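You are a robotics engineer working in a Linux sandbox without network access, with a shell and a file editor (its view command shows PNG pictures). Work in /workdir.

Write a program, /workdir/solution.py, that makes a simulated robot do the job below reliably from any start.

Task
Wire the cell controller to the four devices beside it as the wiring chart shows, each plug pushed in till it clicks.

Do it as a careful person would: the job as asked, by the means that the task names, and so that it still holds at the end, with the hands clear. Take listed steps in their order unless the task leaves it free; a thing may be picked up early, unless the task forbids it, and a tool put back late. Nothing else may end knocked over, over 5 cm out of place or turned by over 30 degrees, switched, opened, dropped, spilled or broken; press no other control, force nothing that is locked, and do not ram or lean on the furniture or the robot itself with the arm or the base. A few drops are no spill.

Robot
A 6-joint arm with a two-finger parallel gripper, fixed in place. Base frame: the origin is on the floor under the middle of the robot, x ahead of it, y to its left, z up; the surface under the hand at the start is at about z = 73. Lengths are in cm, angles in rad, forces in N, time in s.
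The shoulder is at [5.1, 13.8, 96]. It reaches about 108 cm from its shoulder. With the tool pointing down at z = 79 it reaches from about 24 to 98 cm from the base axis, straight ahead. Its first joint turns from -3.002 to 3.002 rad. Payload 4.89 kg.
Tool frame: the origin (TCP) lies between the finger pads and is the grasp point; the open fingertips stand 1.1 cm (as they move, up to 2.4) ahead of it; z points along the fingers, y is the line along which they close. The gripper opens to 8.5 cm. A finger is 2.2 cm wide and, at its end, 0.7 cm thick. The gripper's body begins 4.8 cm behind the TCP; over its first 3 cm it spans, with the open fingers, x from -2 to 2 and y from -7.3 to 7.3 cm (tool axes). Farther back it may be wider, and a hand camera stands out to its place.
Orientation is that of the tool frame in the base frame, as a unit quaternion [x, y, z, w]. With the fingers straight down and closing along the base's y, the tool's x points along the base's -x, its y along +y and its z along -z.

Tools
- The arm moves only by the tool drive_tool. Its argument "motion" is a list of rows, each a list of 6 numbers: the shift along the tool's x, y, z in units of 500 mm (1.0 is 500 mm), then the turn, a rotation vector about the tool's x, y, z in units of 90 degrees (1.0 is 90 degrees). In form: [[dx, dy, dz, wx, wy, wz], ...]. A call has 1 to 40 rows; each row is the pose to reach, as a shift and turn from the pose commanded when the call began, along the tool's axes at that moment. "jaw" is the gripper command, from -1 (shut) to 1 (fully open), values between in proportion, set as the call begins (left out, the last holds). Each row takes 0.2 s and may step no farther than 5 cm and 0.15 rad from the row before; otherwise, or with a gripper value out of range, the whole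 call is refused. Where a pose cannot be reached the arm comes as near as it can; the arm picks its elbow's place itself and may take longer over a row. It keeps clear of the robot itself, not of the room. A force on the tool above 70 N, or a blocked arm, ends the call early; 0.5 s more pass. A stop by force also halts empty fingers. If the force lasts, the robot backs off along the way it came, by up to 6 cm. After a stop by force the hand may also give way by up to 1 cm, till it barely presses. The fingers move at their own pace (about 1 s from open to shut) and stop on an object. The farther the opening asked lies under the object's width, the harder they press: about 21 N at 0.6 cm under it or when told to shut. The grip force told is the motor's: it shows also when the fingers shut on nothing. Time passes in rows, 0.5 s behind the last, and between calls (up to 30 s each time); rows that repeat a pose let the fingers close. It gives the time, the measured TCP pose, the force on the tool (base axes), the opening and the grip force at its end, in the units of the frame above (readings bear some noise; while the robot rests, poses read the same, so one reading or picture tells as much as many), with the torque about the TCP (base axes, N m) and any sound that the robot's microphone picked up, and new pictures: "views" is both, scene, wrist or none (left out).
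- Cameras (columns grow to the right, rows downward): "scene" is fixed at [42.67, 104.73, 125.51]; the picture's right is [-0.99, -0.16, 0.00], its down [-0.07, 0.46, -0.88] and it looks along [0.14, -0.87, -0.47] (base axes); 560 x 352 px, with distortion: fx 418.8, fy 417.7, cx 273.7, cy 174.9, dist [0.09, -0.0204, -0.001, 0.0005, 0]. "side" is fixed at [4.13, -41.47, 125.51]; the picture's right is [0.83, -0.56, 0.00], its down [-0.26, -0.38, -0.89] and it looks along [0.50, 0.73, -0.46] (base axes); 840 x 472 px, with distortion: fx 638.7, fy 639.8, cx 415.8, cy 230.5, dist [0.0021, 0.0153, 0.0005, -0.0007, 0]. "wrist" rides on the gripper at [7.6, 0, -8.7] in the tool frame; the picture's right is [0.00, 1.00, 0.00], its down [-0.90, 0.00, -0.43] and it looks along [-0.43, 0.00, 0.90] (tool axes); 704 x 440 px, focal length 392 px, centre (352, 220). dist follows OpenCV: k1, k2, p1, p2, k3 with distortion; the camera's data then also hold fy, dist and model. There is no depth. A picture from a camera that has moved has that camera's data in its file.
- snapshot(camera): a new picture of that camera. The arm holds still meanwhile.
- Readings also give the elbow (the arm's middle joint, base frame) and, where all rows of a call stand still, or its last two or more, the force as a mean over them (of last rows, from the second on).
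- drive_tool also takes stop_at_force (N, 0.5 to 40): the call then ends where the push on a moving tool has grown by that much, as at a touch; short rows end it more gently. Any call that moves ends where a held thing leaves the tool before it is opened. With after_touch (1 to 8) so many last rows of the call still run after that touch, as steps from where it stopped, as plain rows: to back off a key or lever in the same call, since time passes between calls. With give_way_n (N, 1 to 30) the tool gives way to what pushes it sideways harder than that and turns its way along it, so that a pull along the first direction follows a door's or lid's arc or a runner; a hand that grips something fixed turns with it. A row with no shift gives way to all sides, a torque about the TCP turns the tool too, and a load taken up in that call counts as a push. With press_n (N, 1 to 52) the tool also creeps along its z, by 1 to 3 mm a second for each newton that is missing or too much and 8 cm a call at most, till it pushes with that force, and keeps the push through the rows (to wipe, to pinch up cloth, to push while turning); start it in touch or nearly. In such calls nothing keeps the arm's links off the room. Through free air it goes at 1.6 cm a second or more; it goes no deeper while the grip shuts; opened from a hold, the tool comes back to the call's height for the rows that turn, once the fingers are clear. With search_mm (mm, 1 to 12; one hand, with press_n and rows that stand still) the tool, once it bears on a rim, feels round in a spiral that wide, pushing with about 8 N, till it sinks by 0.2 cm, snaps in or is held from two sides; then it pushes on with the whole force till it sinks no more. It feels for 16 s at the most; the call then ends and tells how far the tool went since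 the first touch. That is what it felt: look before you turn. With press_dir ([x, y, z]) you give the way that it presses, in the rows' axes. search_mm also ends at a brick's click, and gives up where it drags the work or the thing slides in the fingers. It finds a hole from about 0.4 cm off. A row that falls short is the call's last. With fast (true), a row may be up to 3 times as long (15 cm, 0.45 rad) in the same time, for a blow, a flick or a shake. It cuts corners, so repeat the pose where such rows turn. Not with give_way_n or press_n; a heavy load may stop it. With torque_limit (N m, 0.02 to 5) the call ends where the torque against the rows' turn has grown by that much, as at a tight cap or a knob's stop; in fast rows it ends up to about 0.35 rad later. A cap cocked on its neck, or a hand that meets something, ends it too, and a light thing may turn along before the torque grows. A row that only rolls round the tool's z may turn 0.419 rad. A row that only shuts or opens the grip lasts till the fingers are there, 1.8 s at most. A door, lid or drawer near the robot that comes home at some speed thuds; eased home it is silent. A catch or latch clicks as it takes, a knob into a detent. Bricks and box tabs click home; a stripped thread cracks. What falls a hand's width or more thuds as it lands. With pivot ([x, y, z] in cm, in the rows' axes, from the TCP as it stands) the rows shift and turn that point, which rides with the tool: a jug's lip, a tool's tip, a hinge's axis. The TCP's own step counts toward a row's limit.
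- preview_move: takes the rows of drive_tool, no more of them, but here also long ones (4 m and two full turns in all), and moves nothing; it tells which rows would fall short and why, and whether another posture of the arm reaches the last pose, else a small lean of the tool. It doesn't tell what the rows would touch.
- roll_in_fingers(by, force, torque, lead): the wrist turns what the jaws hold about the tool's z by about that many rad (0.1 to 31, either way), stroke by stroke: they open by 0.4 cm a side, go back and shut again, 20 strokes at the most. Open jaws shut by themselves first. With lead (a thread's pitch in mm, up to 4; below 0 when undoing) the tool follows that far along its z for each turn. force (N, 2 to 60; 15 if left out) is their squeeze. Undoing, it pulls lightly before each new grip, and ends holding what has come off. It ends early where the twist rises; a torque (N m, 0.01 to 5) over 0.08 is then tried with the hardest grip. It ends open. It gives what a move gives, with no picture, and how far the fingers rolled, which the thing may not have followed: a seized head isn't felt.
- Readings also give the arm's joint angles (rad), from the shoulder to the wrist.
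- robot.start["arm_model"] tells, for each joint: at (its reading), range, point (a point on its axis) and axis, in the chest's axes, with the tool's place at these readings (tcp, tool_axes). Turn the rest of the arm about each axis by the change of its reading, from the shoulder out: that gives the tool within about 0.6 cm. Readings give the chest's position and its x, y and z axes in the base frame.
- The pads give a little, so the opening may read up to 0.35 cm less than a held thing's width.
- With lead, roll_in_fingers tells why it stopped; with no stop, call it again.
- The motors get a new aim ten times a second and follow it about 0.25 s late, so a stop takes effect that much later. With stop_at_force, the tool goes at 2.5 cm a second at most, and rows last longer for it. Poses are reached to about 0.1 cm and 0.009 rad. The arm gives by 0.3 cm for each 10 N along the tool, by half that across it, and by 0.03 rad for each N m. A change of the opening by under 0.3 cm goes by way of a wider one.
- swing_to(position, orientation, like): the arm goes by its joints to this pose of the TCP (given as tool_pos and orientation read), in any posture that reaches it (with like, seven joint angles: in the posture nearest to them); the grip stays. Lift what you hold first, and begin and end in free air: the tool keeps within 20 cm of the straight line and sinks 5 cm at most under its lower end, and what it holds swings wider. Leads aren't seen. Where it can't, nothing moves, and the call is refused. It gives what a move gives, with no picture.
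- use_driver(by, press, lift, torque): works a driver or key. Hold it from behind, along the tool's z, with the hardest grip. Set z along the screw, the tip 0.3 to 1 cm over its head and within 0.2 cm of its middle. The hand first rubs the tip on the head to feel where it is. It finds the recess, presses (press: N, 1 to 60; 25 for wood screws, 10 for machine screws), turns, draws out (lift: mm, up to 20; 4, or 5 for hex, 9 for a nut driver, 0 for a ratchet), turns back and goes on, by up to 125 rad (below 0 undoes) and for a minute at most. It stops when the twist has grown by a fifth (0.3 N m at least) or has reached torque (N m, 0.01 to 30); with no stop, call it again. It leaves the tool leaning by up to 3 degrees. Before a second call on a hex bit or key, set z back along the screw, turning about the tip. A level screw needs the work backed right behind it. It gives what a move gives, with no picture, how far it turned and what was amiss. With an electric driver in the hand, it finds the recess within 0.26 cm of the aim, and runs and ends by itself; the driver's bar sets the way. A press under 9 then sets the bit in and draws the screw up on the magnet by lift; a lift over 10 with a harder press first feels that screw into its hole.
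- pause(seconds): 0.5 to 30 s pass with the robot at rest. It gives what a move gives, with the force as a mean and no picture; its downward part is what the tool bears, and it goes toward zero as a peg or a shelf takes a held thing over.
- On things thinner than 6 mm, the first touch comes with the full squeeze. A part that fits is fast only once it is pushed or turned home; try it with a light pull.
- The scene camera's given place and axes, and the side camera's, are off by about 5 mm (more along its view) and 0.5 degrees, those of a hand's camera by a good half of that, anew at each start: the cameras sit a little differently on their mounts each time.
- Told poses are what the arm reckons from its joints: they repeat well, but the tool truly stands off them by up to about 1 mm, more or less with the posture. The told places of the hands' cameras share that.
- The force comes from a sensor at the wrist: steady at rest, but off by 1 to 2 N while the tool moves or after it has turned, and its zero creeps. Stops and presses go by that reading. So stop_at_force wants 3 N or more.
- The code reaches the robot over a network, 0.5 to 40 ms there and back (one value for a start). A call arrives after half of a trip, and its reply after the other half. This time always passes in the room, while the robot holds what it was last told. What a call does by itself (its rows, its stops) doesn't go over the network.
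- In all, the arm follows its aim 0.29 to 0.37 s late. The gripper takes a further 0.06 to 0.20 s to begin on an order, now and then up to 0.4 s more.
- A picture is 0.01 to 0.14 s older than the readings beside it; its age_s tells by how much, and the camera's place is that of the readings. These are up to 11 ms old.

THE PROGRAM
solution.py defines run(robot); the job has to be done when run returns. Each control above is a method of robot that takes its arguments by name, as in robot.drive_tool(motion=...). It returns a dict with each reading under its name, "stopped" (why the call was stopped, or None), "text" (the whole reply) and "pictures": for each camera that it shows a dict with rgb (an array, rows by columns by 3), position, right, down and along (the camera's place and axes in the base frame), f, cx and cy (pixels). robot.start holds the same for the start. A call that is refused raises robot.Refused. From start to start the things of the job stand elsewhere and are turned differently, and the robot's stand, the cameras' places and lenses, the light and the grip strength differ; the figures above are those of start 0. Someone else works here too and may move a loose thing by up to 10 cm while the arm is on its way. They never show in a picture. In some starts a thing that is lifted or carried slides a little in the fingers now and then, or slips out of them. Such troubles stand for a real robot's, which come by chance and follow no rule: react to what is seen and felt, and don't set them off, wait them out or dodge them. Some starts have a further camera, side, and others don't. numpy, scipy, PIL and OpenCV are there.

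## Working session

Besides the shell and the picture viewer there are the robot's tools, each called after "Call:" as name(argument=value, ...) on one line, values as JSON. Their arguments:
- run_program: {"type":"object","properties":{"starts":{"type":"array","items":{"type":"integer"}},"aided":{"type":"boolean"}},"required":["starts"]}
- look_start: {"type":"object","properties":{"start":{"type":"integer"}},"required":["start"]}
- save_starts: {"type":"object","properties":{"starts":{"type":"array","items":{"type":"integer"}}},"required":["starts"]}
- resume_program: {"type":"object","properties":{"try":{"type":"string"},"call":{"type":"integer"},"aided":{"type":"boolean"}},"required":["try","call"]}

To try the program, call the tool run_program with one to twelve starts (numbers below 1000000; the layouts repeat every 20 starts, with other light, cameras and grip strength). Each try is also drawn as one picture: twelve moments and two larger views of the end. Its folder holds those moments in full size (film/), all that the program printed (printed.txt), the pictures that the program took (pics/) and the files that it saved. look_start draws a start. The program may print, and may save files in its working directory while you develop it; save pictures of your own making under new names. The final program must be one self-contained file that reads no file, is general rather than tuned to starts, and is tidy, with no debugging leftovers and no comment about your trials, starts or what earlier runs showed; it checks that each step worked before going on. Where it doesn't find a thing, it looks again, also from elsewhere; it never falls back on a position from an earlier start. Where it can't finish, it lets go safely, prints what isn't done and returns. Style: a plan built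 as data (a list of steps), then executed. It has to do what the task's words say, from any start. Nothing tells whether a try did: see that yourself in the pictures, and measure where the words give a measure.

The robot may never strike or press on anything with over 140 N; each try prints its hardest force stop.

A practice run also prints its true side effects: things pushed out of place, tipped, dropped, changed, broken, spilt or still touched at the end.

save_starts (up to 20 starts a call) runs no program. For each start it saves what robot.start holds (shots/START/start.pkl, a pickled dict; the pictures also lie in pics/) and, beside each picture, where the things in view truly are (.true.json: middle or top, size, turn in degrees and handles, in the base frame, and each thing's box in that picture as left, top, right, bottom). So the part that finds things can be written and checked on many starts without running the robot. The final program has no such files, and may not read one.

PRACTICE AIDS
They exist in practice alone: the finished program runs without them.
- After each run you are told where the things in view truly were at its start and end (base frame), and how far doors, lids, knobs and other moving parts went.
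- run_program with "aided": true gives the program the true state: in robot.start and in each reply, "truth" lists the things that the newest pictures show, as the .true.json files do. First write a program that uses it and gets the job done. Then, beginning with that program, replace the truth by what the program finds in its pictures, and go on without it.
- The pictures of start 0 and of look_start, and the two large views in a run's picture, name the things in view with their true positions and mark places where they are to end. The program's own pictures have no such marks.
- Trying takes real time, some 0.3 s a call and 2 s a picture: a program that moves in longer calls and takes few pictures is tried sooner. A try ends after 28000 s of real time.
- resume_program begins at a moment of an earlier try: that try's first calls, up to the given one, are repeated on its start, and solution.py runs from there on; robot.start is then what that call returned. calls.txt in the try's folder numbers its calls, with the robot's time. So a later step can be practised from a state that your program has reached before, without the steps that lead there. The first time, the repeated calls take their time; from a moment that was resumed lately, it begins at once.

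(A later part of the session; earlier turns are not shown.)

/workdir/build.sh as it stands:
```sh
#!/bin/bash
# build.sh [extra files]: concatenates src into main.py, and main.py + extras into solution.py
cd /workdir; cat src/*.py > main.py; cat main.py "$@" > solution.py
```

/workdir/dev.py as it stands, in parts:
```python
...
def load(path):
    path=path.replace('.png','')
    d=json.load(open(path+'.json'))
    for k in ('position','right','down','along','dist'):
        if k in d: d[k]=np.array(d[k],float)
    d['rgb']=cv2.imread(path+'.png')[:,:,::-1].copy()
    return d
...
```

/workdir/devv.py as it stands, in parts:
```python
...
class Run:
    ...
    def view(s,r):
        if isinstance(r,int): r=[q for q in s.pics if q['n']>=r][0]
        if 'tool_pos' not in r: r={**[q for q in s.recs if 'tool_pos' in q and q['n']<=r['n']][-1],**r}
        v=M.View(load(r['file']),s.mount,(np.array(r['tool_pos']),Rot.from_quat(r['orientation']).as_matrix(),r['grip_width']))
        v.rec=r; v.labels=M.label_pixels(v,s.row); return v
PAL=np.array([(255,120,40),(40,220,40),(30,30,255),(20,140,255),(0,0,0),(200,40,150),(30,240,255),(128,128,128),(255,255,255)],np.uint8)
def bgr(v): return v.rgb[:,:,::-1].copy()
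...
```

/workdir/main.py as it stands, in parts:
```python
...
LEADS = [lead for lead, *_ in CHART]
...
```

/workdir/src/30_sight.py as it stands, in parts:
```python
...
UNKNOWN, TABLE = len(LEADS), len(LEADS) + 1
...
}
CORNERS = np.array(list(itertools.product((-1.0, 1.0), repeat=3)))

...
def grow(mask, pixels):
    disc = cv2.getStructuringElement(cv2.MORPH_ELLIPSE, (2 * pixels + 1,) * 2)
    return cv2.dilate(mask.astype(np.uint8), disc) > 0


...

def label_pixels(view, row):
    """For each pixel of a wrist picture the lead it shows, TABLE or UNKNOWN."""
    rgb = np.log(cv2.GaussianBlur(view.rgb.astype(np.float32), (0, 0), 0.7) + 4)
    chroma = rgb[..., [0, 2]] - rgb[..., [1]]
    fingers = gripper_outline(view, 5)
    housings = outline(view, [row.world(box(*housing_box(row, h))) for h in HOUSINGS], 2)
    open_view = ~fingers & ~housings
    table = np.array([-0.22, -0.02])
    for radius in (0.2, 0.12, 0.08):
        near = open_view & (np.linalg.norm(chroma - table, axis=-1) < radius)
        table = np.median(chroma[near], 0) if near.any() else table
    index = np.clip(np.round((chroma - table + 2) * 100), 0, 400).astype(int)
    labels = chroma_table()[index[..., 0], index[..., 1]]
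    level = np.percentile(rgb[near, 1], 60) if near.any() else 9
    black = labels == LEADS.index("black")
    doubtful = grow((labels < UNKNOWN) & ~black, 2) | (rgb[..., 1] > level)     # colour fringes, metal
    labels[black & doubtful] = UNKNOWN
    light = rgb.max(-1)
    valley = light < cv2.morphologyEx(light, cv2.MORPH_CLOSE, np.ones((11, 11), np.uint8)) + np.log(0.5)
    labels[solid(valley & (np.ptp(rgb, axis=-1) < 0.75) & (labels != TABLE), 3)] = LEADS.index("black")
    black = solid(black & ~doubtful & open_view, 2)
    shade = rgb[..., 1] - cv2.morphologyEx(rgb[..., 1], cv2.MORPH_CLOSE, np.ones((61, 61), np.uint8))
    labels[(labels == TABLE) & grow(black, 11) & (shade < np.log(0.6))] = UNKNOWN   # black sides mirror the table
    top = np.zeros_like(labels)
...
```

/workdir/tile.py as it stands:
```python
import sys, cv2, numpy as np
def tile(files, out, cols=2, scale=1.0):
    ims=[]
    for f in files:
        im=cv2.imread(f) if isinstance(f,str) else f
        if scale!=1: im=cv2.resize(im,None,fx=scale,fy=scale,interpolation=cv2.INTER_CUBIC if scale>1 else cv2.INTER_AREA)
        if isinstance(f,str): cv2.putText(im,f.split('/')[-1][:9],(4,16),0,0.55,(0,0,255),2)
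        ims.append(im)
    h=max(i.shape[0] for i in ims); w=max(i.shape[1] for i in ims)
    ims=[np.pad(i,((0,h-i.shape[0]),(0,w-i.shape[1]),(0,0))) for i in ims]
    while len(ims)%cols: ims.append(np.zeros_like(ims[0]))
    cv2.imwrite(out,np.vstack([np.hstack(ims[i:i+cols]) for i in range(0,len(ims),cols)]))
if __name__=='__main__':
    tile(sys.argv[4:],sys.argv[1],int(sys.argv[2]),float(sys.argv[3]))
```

View /workdir/v/a.png

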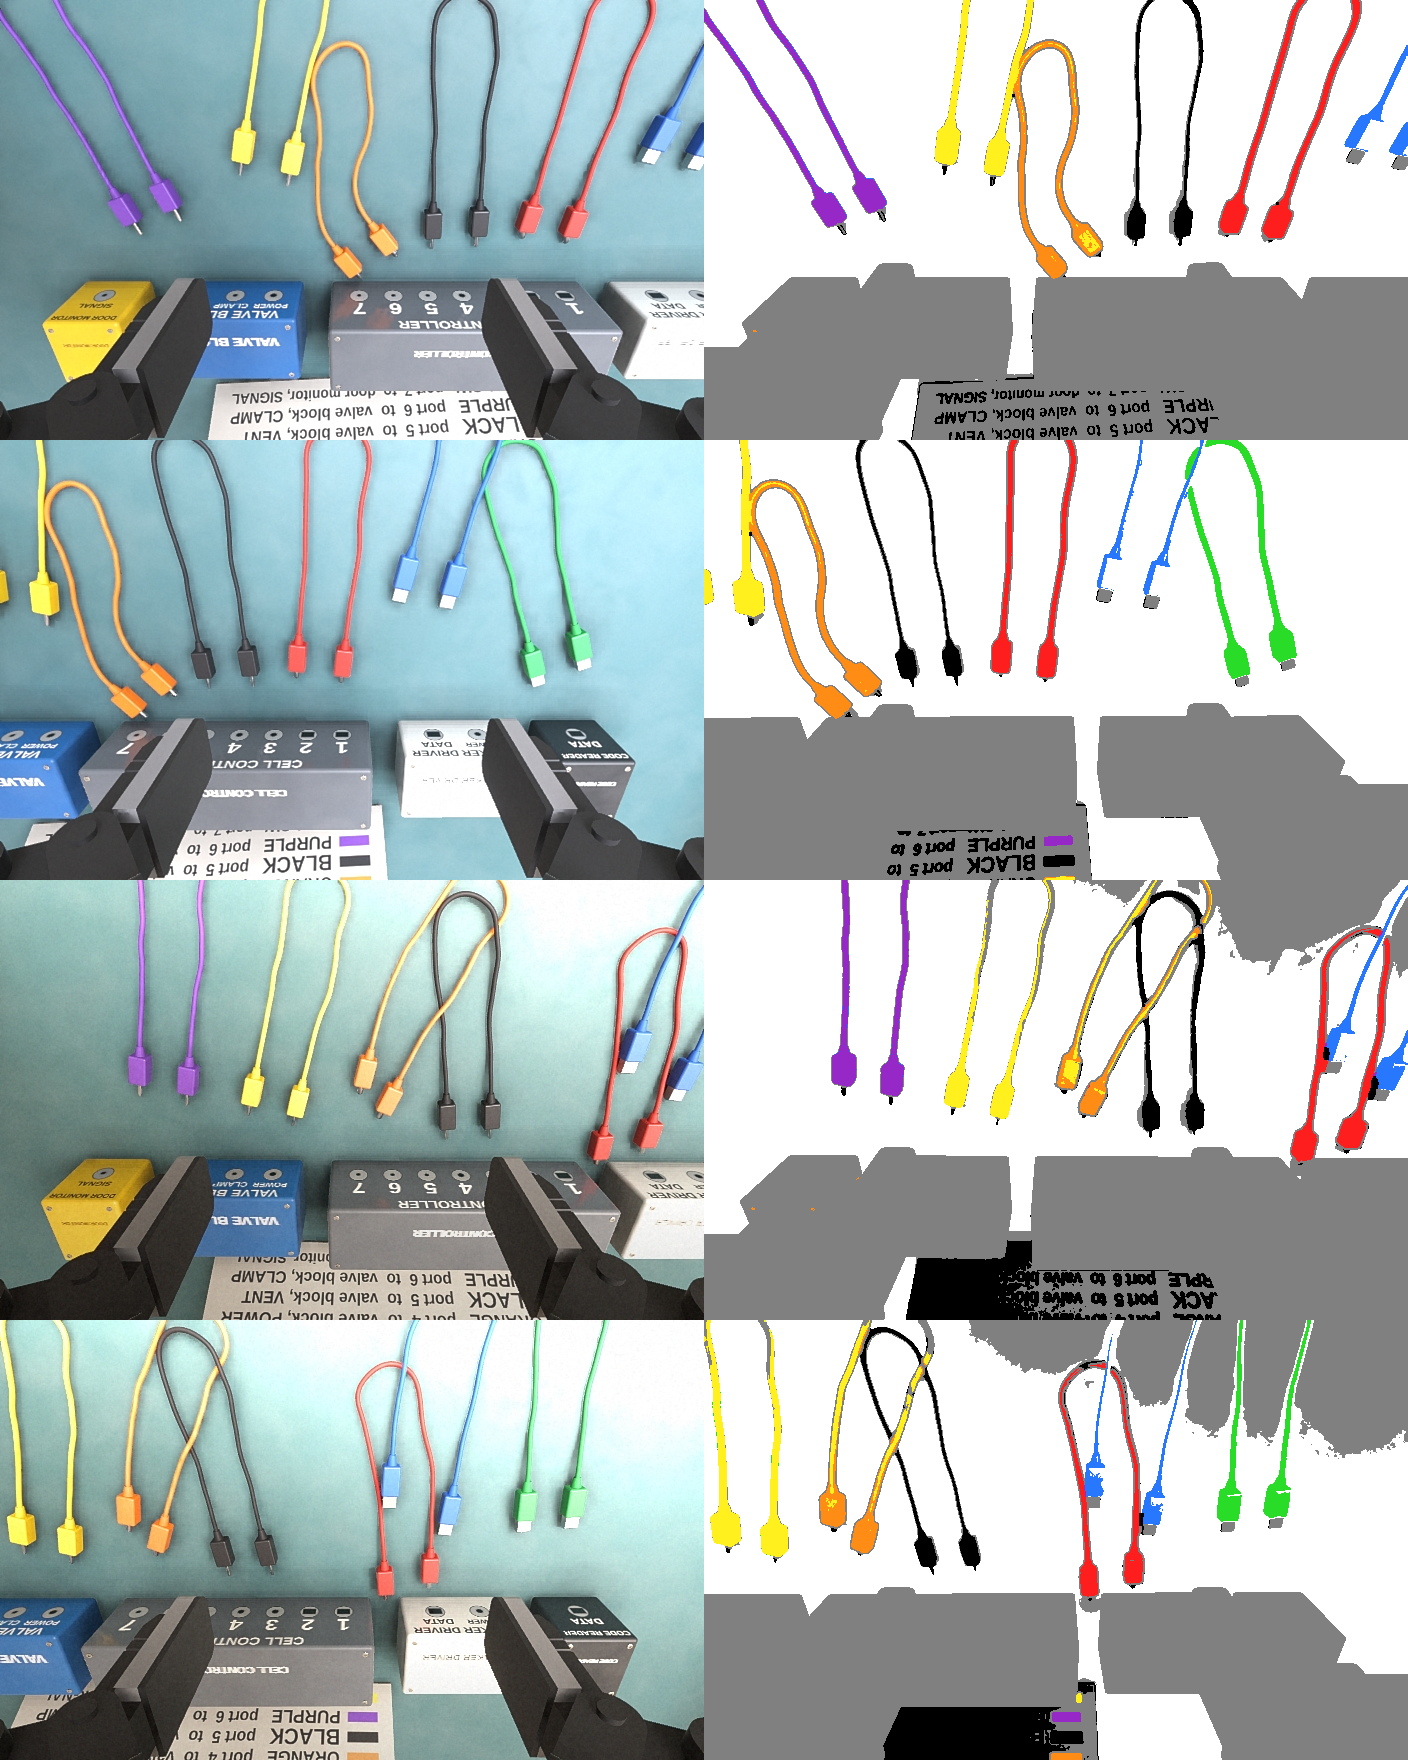

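```bash
cd /workdir && python - <<'E'
import re
p='src/30_sight.py'; s=open(p).read()
s=s.replace('''def label_pixels(view, row):
    """For each pixel of a wrist picture the lead it shows, TABLE or UNKNOWN."""
    rgb = np.log(cv2.GaussianBlur(view.rgb.astype(np.float32), (0, 0), 0.7) + 4)
''','''def undo_glare(labels, rgb, table, level):
    """Tells orange from yellow and blue from the table by differences of the channels, which glare leaves alone."""
    balanced = np.exp(rgb[..., [0, 2]] + TABLE_CHROMA - table)
    red, blue = np.moveaxis(balanced - np.exp(rgb[..., [1]]) - np.exp(level) * np.expm1(TABLE_CHROMA), -1, 0)
    orange, yellow = LEADS.index("orange"), LEADS.index("yellow")
    clipped = rgb > np.log(245)
    warm = np.isin(labels, [orange, yellow]) & grow(clipped[..., 0], 2)
    labels[warm] = np.where(-blue > 1.4 * red, yellow, orange)[warm]
    labels[(labels == TABLE) & (rgb[..., 2] - rgb[..., 1] > np.maximum(table[1], 0) + np.where(clipped[..., 2], 0.07, 0.14))
           & (rgb[..., 1] > level - 0.3)] = LEADS.index("blue")


def label_pixels(view, row):
    """For each pixel of a wrist picture the lead it shows, TABLE or UNKNOWN."""
    rgb = np.log(cv2.GaussianBlur(view.rgb.astype(np.float32), (0, 0), 0.7) + 4)
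''')
s=s.replace("    table = np.array([-0.22, -0.02])\n","    table = TABLE_CHROMA\n")
s=s.replace('''CORNERS = np''','''TABLE_CHROMA = np.array([-0.22, -0.02])
CORNERS = np''',1)
s=s.replace('''if near.any() else 9
''','''if near.any() else 9
    undo_glare(labels, rgb, table, level)
''')
open(p,'w').write(s)
E
./build.sh; cat > t_exp.py <<'E'
from devv import *
ims=[]
for s,ks in ((66,(1,3)),(70,(1,2,3)),(78,(1,)),(69,(2,)),(77,(2,))):
    R=Run(glob.glob(f'runs/01[12]_start{s}')[0][5:]); V=[R.view(q) for q in R.pics if q['tag']=='scan']
    for k in ks:
        v=V[k]; ims+=[bgr(v)[:290],PAL[v.labels][:290]]
tile(ims,'v/a.png',2)
E
python t_exp.py
```

```text
(no output)
```

View /workdir/v/a.png

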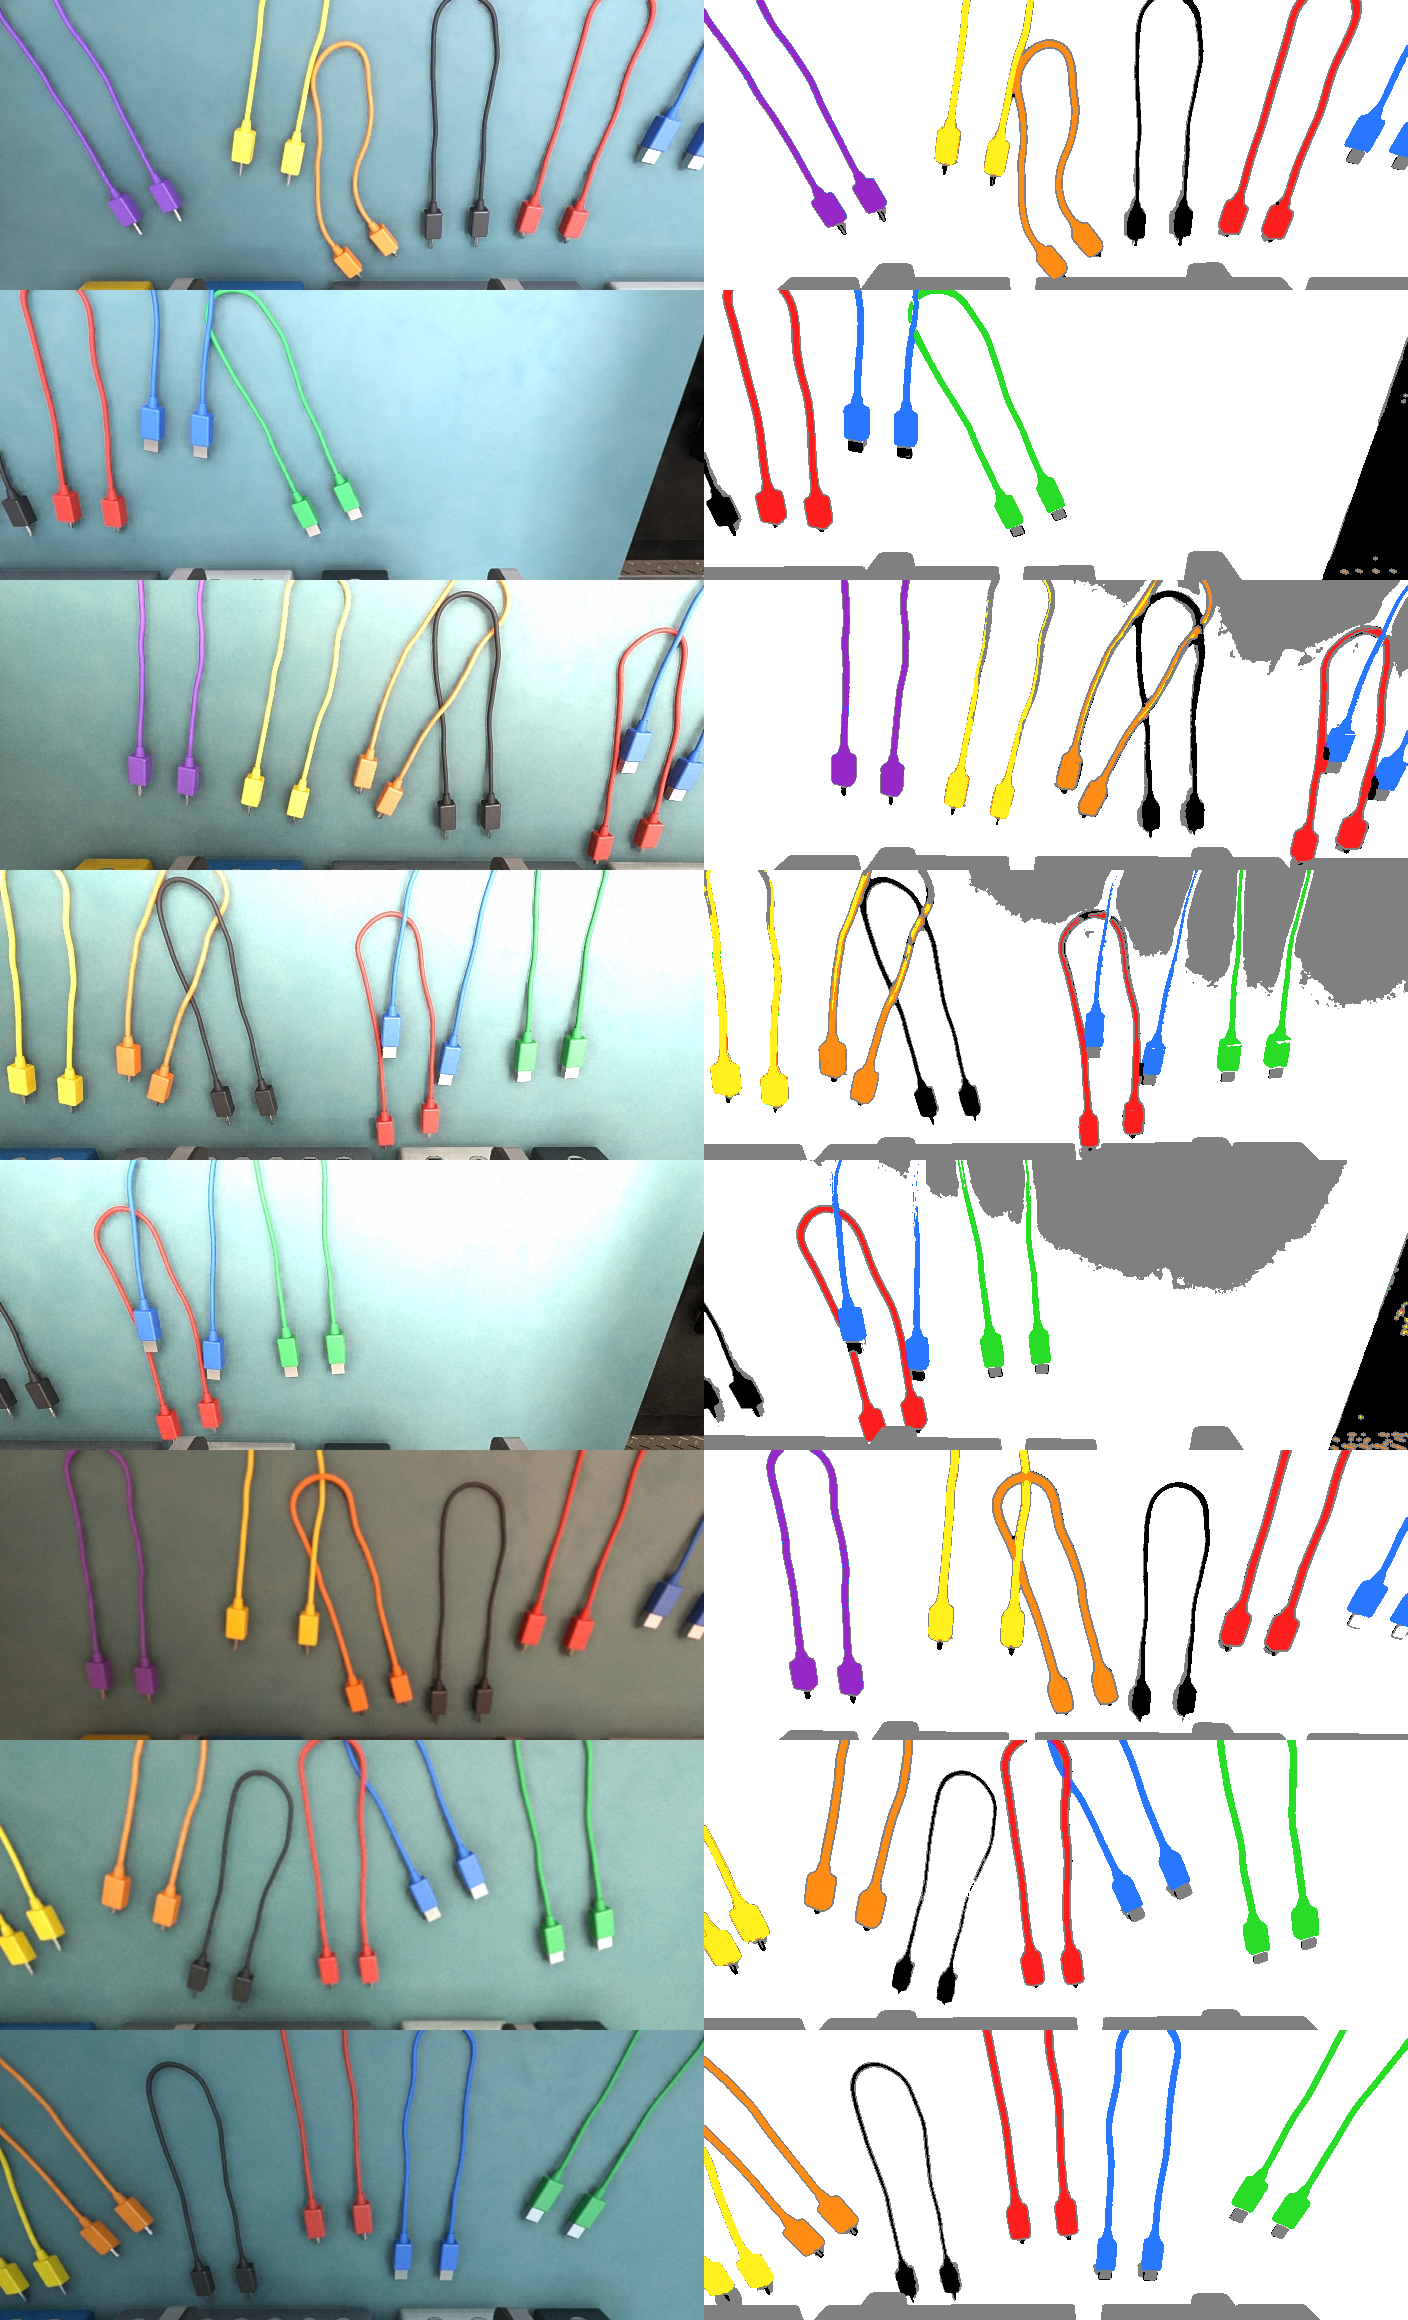

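```bash
cd /workdir && python - <<'E'
p='src/30_sight.py'; s=open(p).read()
s=s.replace('''    clipped = rgb > np.log(245)
    warm = np.isin(labels, [orange, yellow]) & grow(clipped[..., 0], 2)
    labels[warm] = np.where(-blue > 1.4 * red, yellow, orange)[warm]
    labels[(labels == TABLE) & (rgb[..., 2] - rgb[..., 1] > np.maximum(table[1], 0) + np.where(clipped[..., 2], 0.07, 0.14))
           & (rgb[..., 1] > level - 0.3)] = LEADS.index("blue")
''','''    warm = np.isin(labels, [orange, yellow]) & (rgb[..., 1] > level) & grow(rgb[..., 0] > np.log(235), 5)
    labels[warm] = np.where(-blue > 1.4 * red, yellow, orange)[warm]
    bluish = rgb[..., 2] - rgb[..., 1] > max(table[1], 0) + np.where(rgb[..., 2] > np.log(245), 0.07, 0.14)
    labels[(labels == TABLE) & bluish & (rgb[..., 1] > level - 0.3)] = LEADS.index("blue")
''')
open(p,'w').write(s)
E
./build.sh; cat stops.py; python - <<'E'
from devv import *
R=Run('010_start55')
k=[i for i,r in enumerate(R.recs) if r.get('stopped') and ('280' in str(r['stopped']) or np.linalg.norm(r['contact_force'])>40)]
print(k)
for r in R.recs:
    if r.get('stopped'): print(r['n'],r['tag'],r['stopped'][:150],r['contact_force'],r['grip_width'])
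import pickle
st=pickle.load(open(glob.glob('shots/*/start.pkl')[0],'rb')); print(st['arm_model']['range'],st['arm_model']['at'])
E
```

```text
from devv import *
import sys
for run in sys.argv[1:]:
    R=Run(run); k=0
    for r in R.recs:
        if r.get('stopped') or (r.get('heard') and 'snap'!=r['heard']):
            k+=1
            if k>7: break
            A=Rot.from_quat(r['orientation']).as_matrix()
            print(run,r['n'],r['tag'],R.row.local(r['tool_pos']).round(1),'tilt',round(np.degrees(np.arcsin(A[:,2]@M.heading(R.row.yaw)))),np.round(r['contact_force']),r.get('heard'),str(r.get('stopped'))[:70])
[86]
79 orange take stopped in row 2: the force on the tool passed its limit at 280 N (the readings are from after the stop); the commanded pose is now the measured one [-0.6, 0.4, 1.1] 1.66
80 orange carry stopped in row 1: the force on the tool changed by as much as was asked; the commanded pose now lies on the row's line, as far along as the tool got [0.0, 0.2, 0.3] 1.66
190 orange carry stopped in row 3: the force on the tool changed by as much as was asked; the commanded pose now lies on the row's line, as far along as the tool got [-0.6, -2.6, -1.7] 1.6
207 orange take stopped in row 3: the force on the tool changed by as much as was asked; the commanded pose now lies on the row's line, as far along as the tool got [-0.4, 0.1, 0.4] 1.6
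210 orange carry stopped in row 3: the force on the tool changed by as much as was asked; the commanded pose now lies on the row's line, as far along as the tool got [0.4, -2.6, -1.8] 1.6
230 orange carry stopped in row 3: the force on the tool changed by as much as was asked; the commanded pose now lies on the row's line, as far along as the tool got [0.0, -3.8, -1.4] 1.6
[[-2.96706, 2.96706], [-1.65806, 1.95477], [0.0, 0.0], [0.03491, 2.86234], [-1.15192, 4.76475], [-2.96706, 2.96706], [-3.05433, 3.05433]] [0.91508, 0.23544, 0.0, 1.65841, 1.89368, 1.57149, 0.91403]
```

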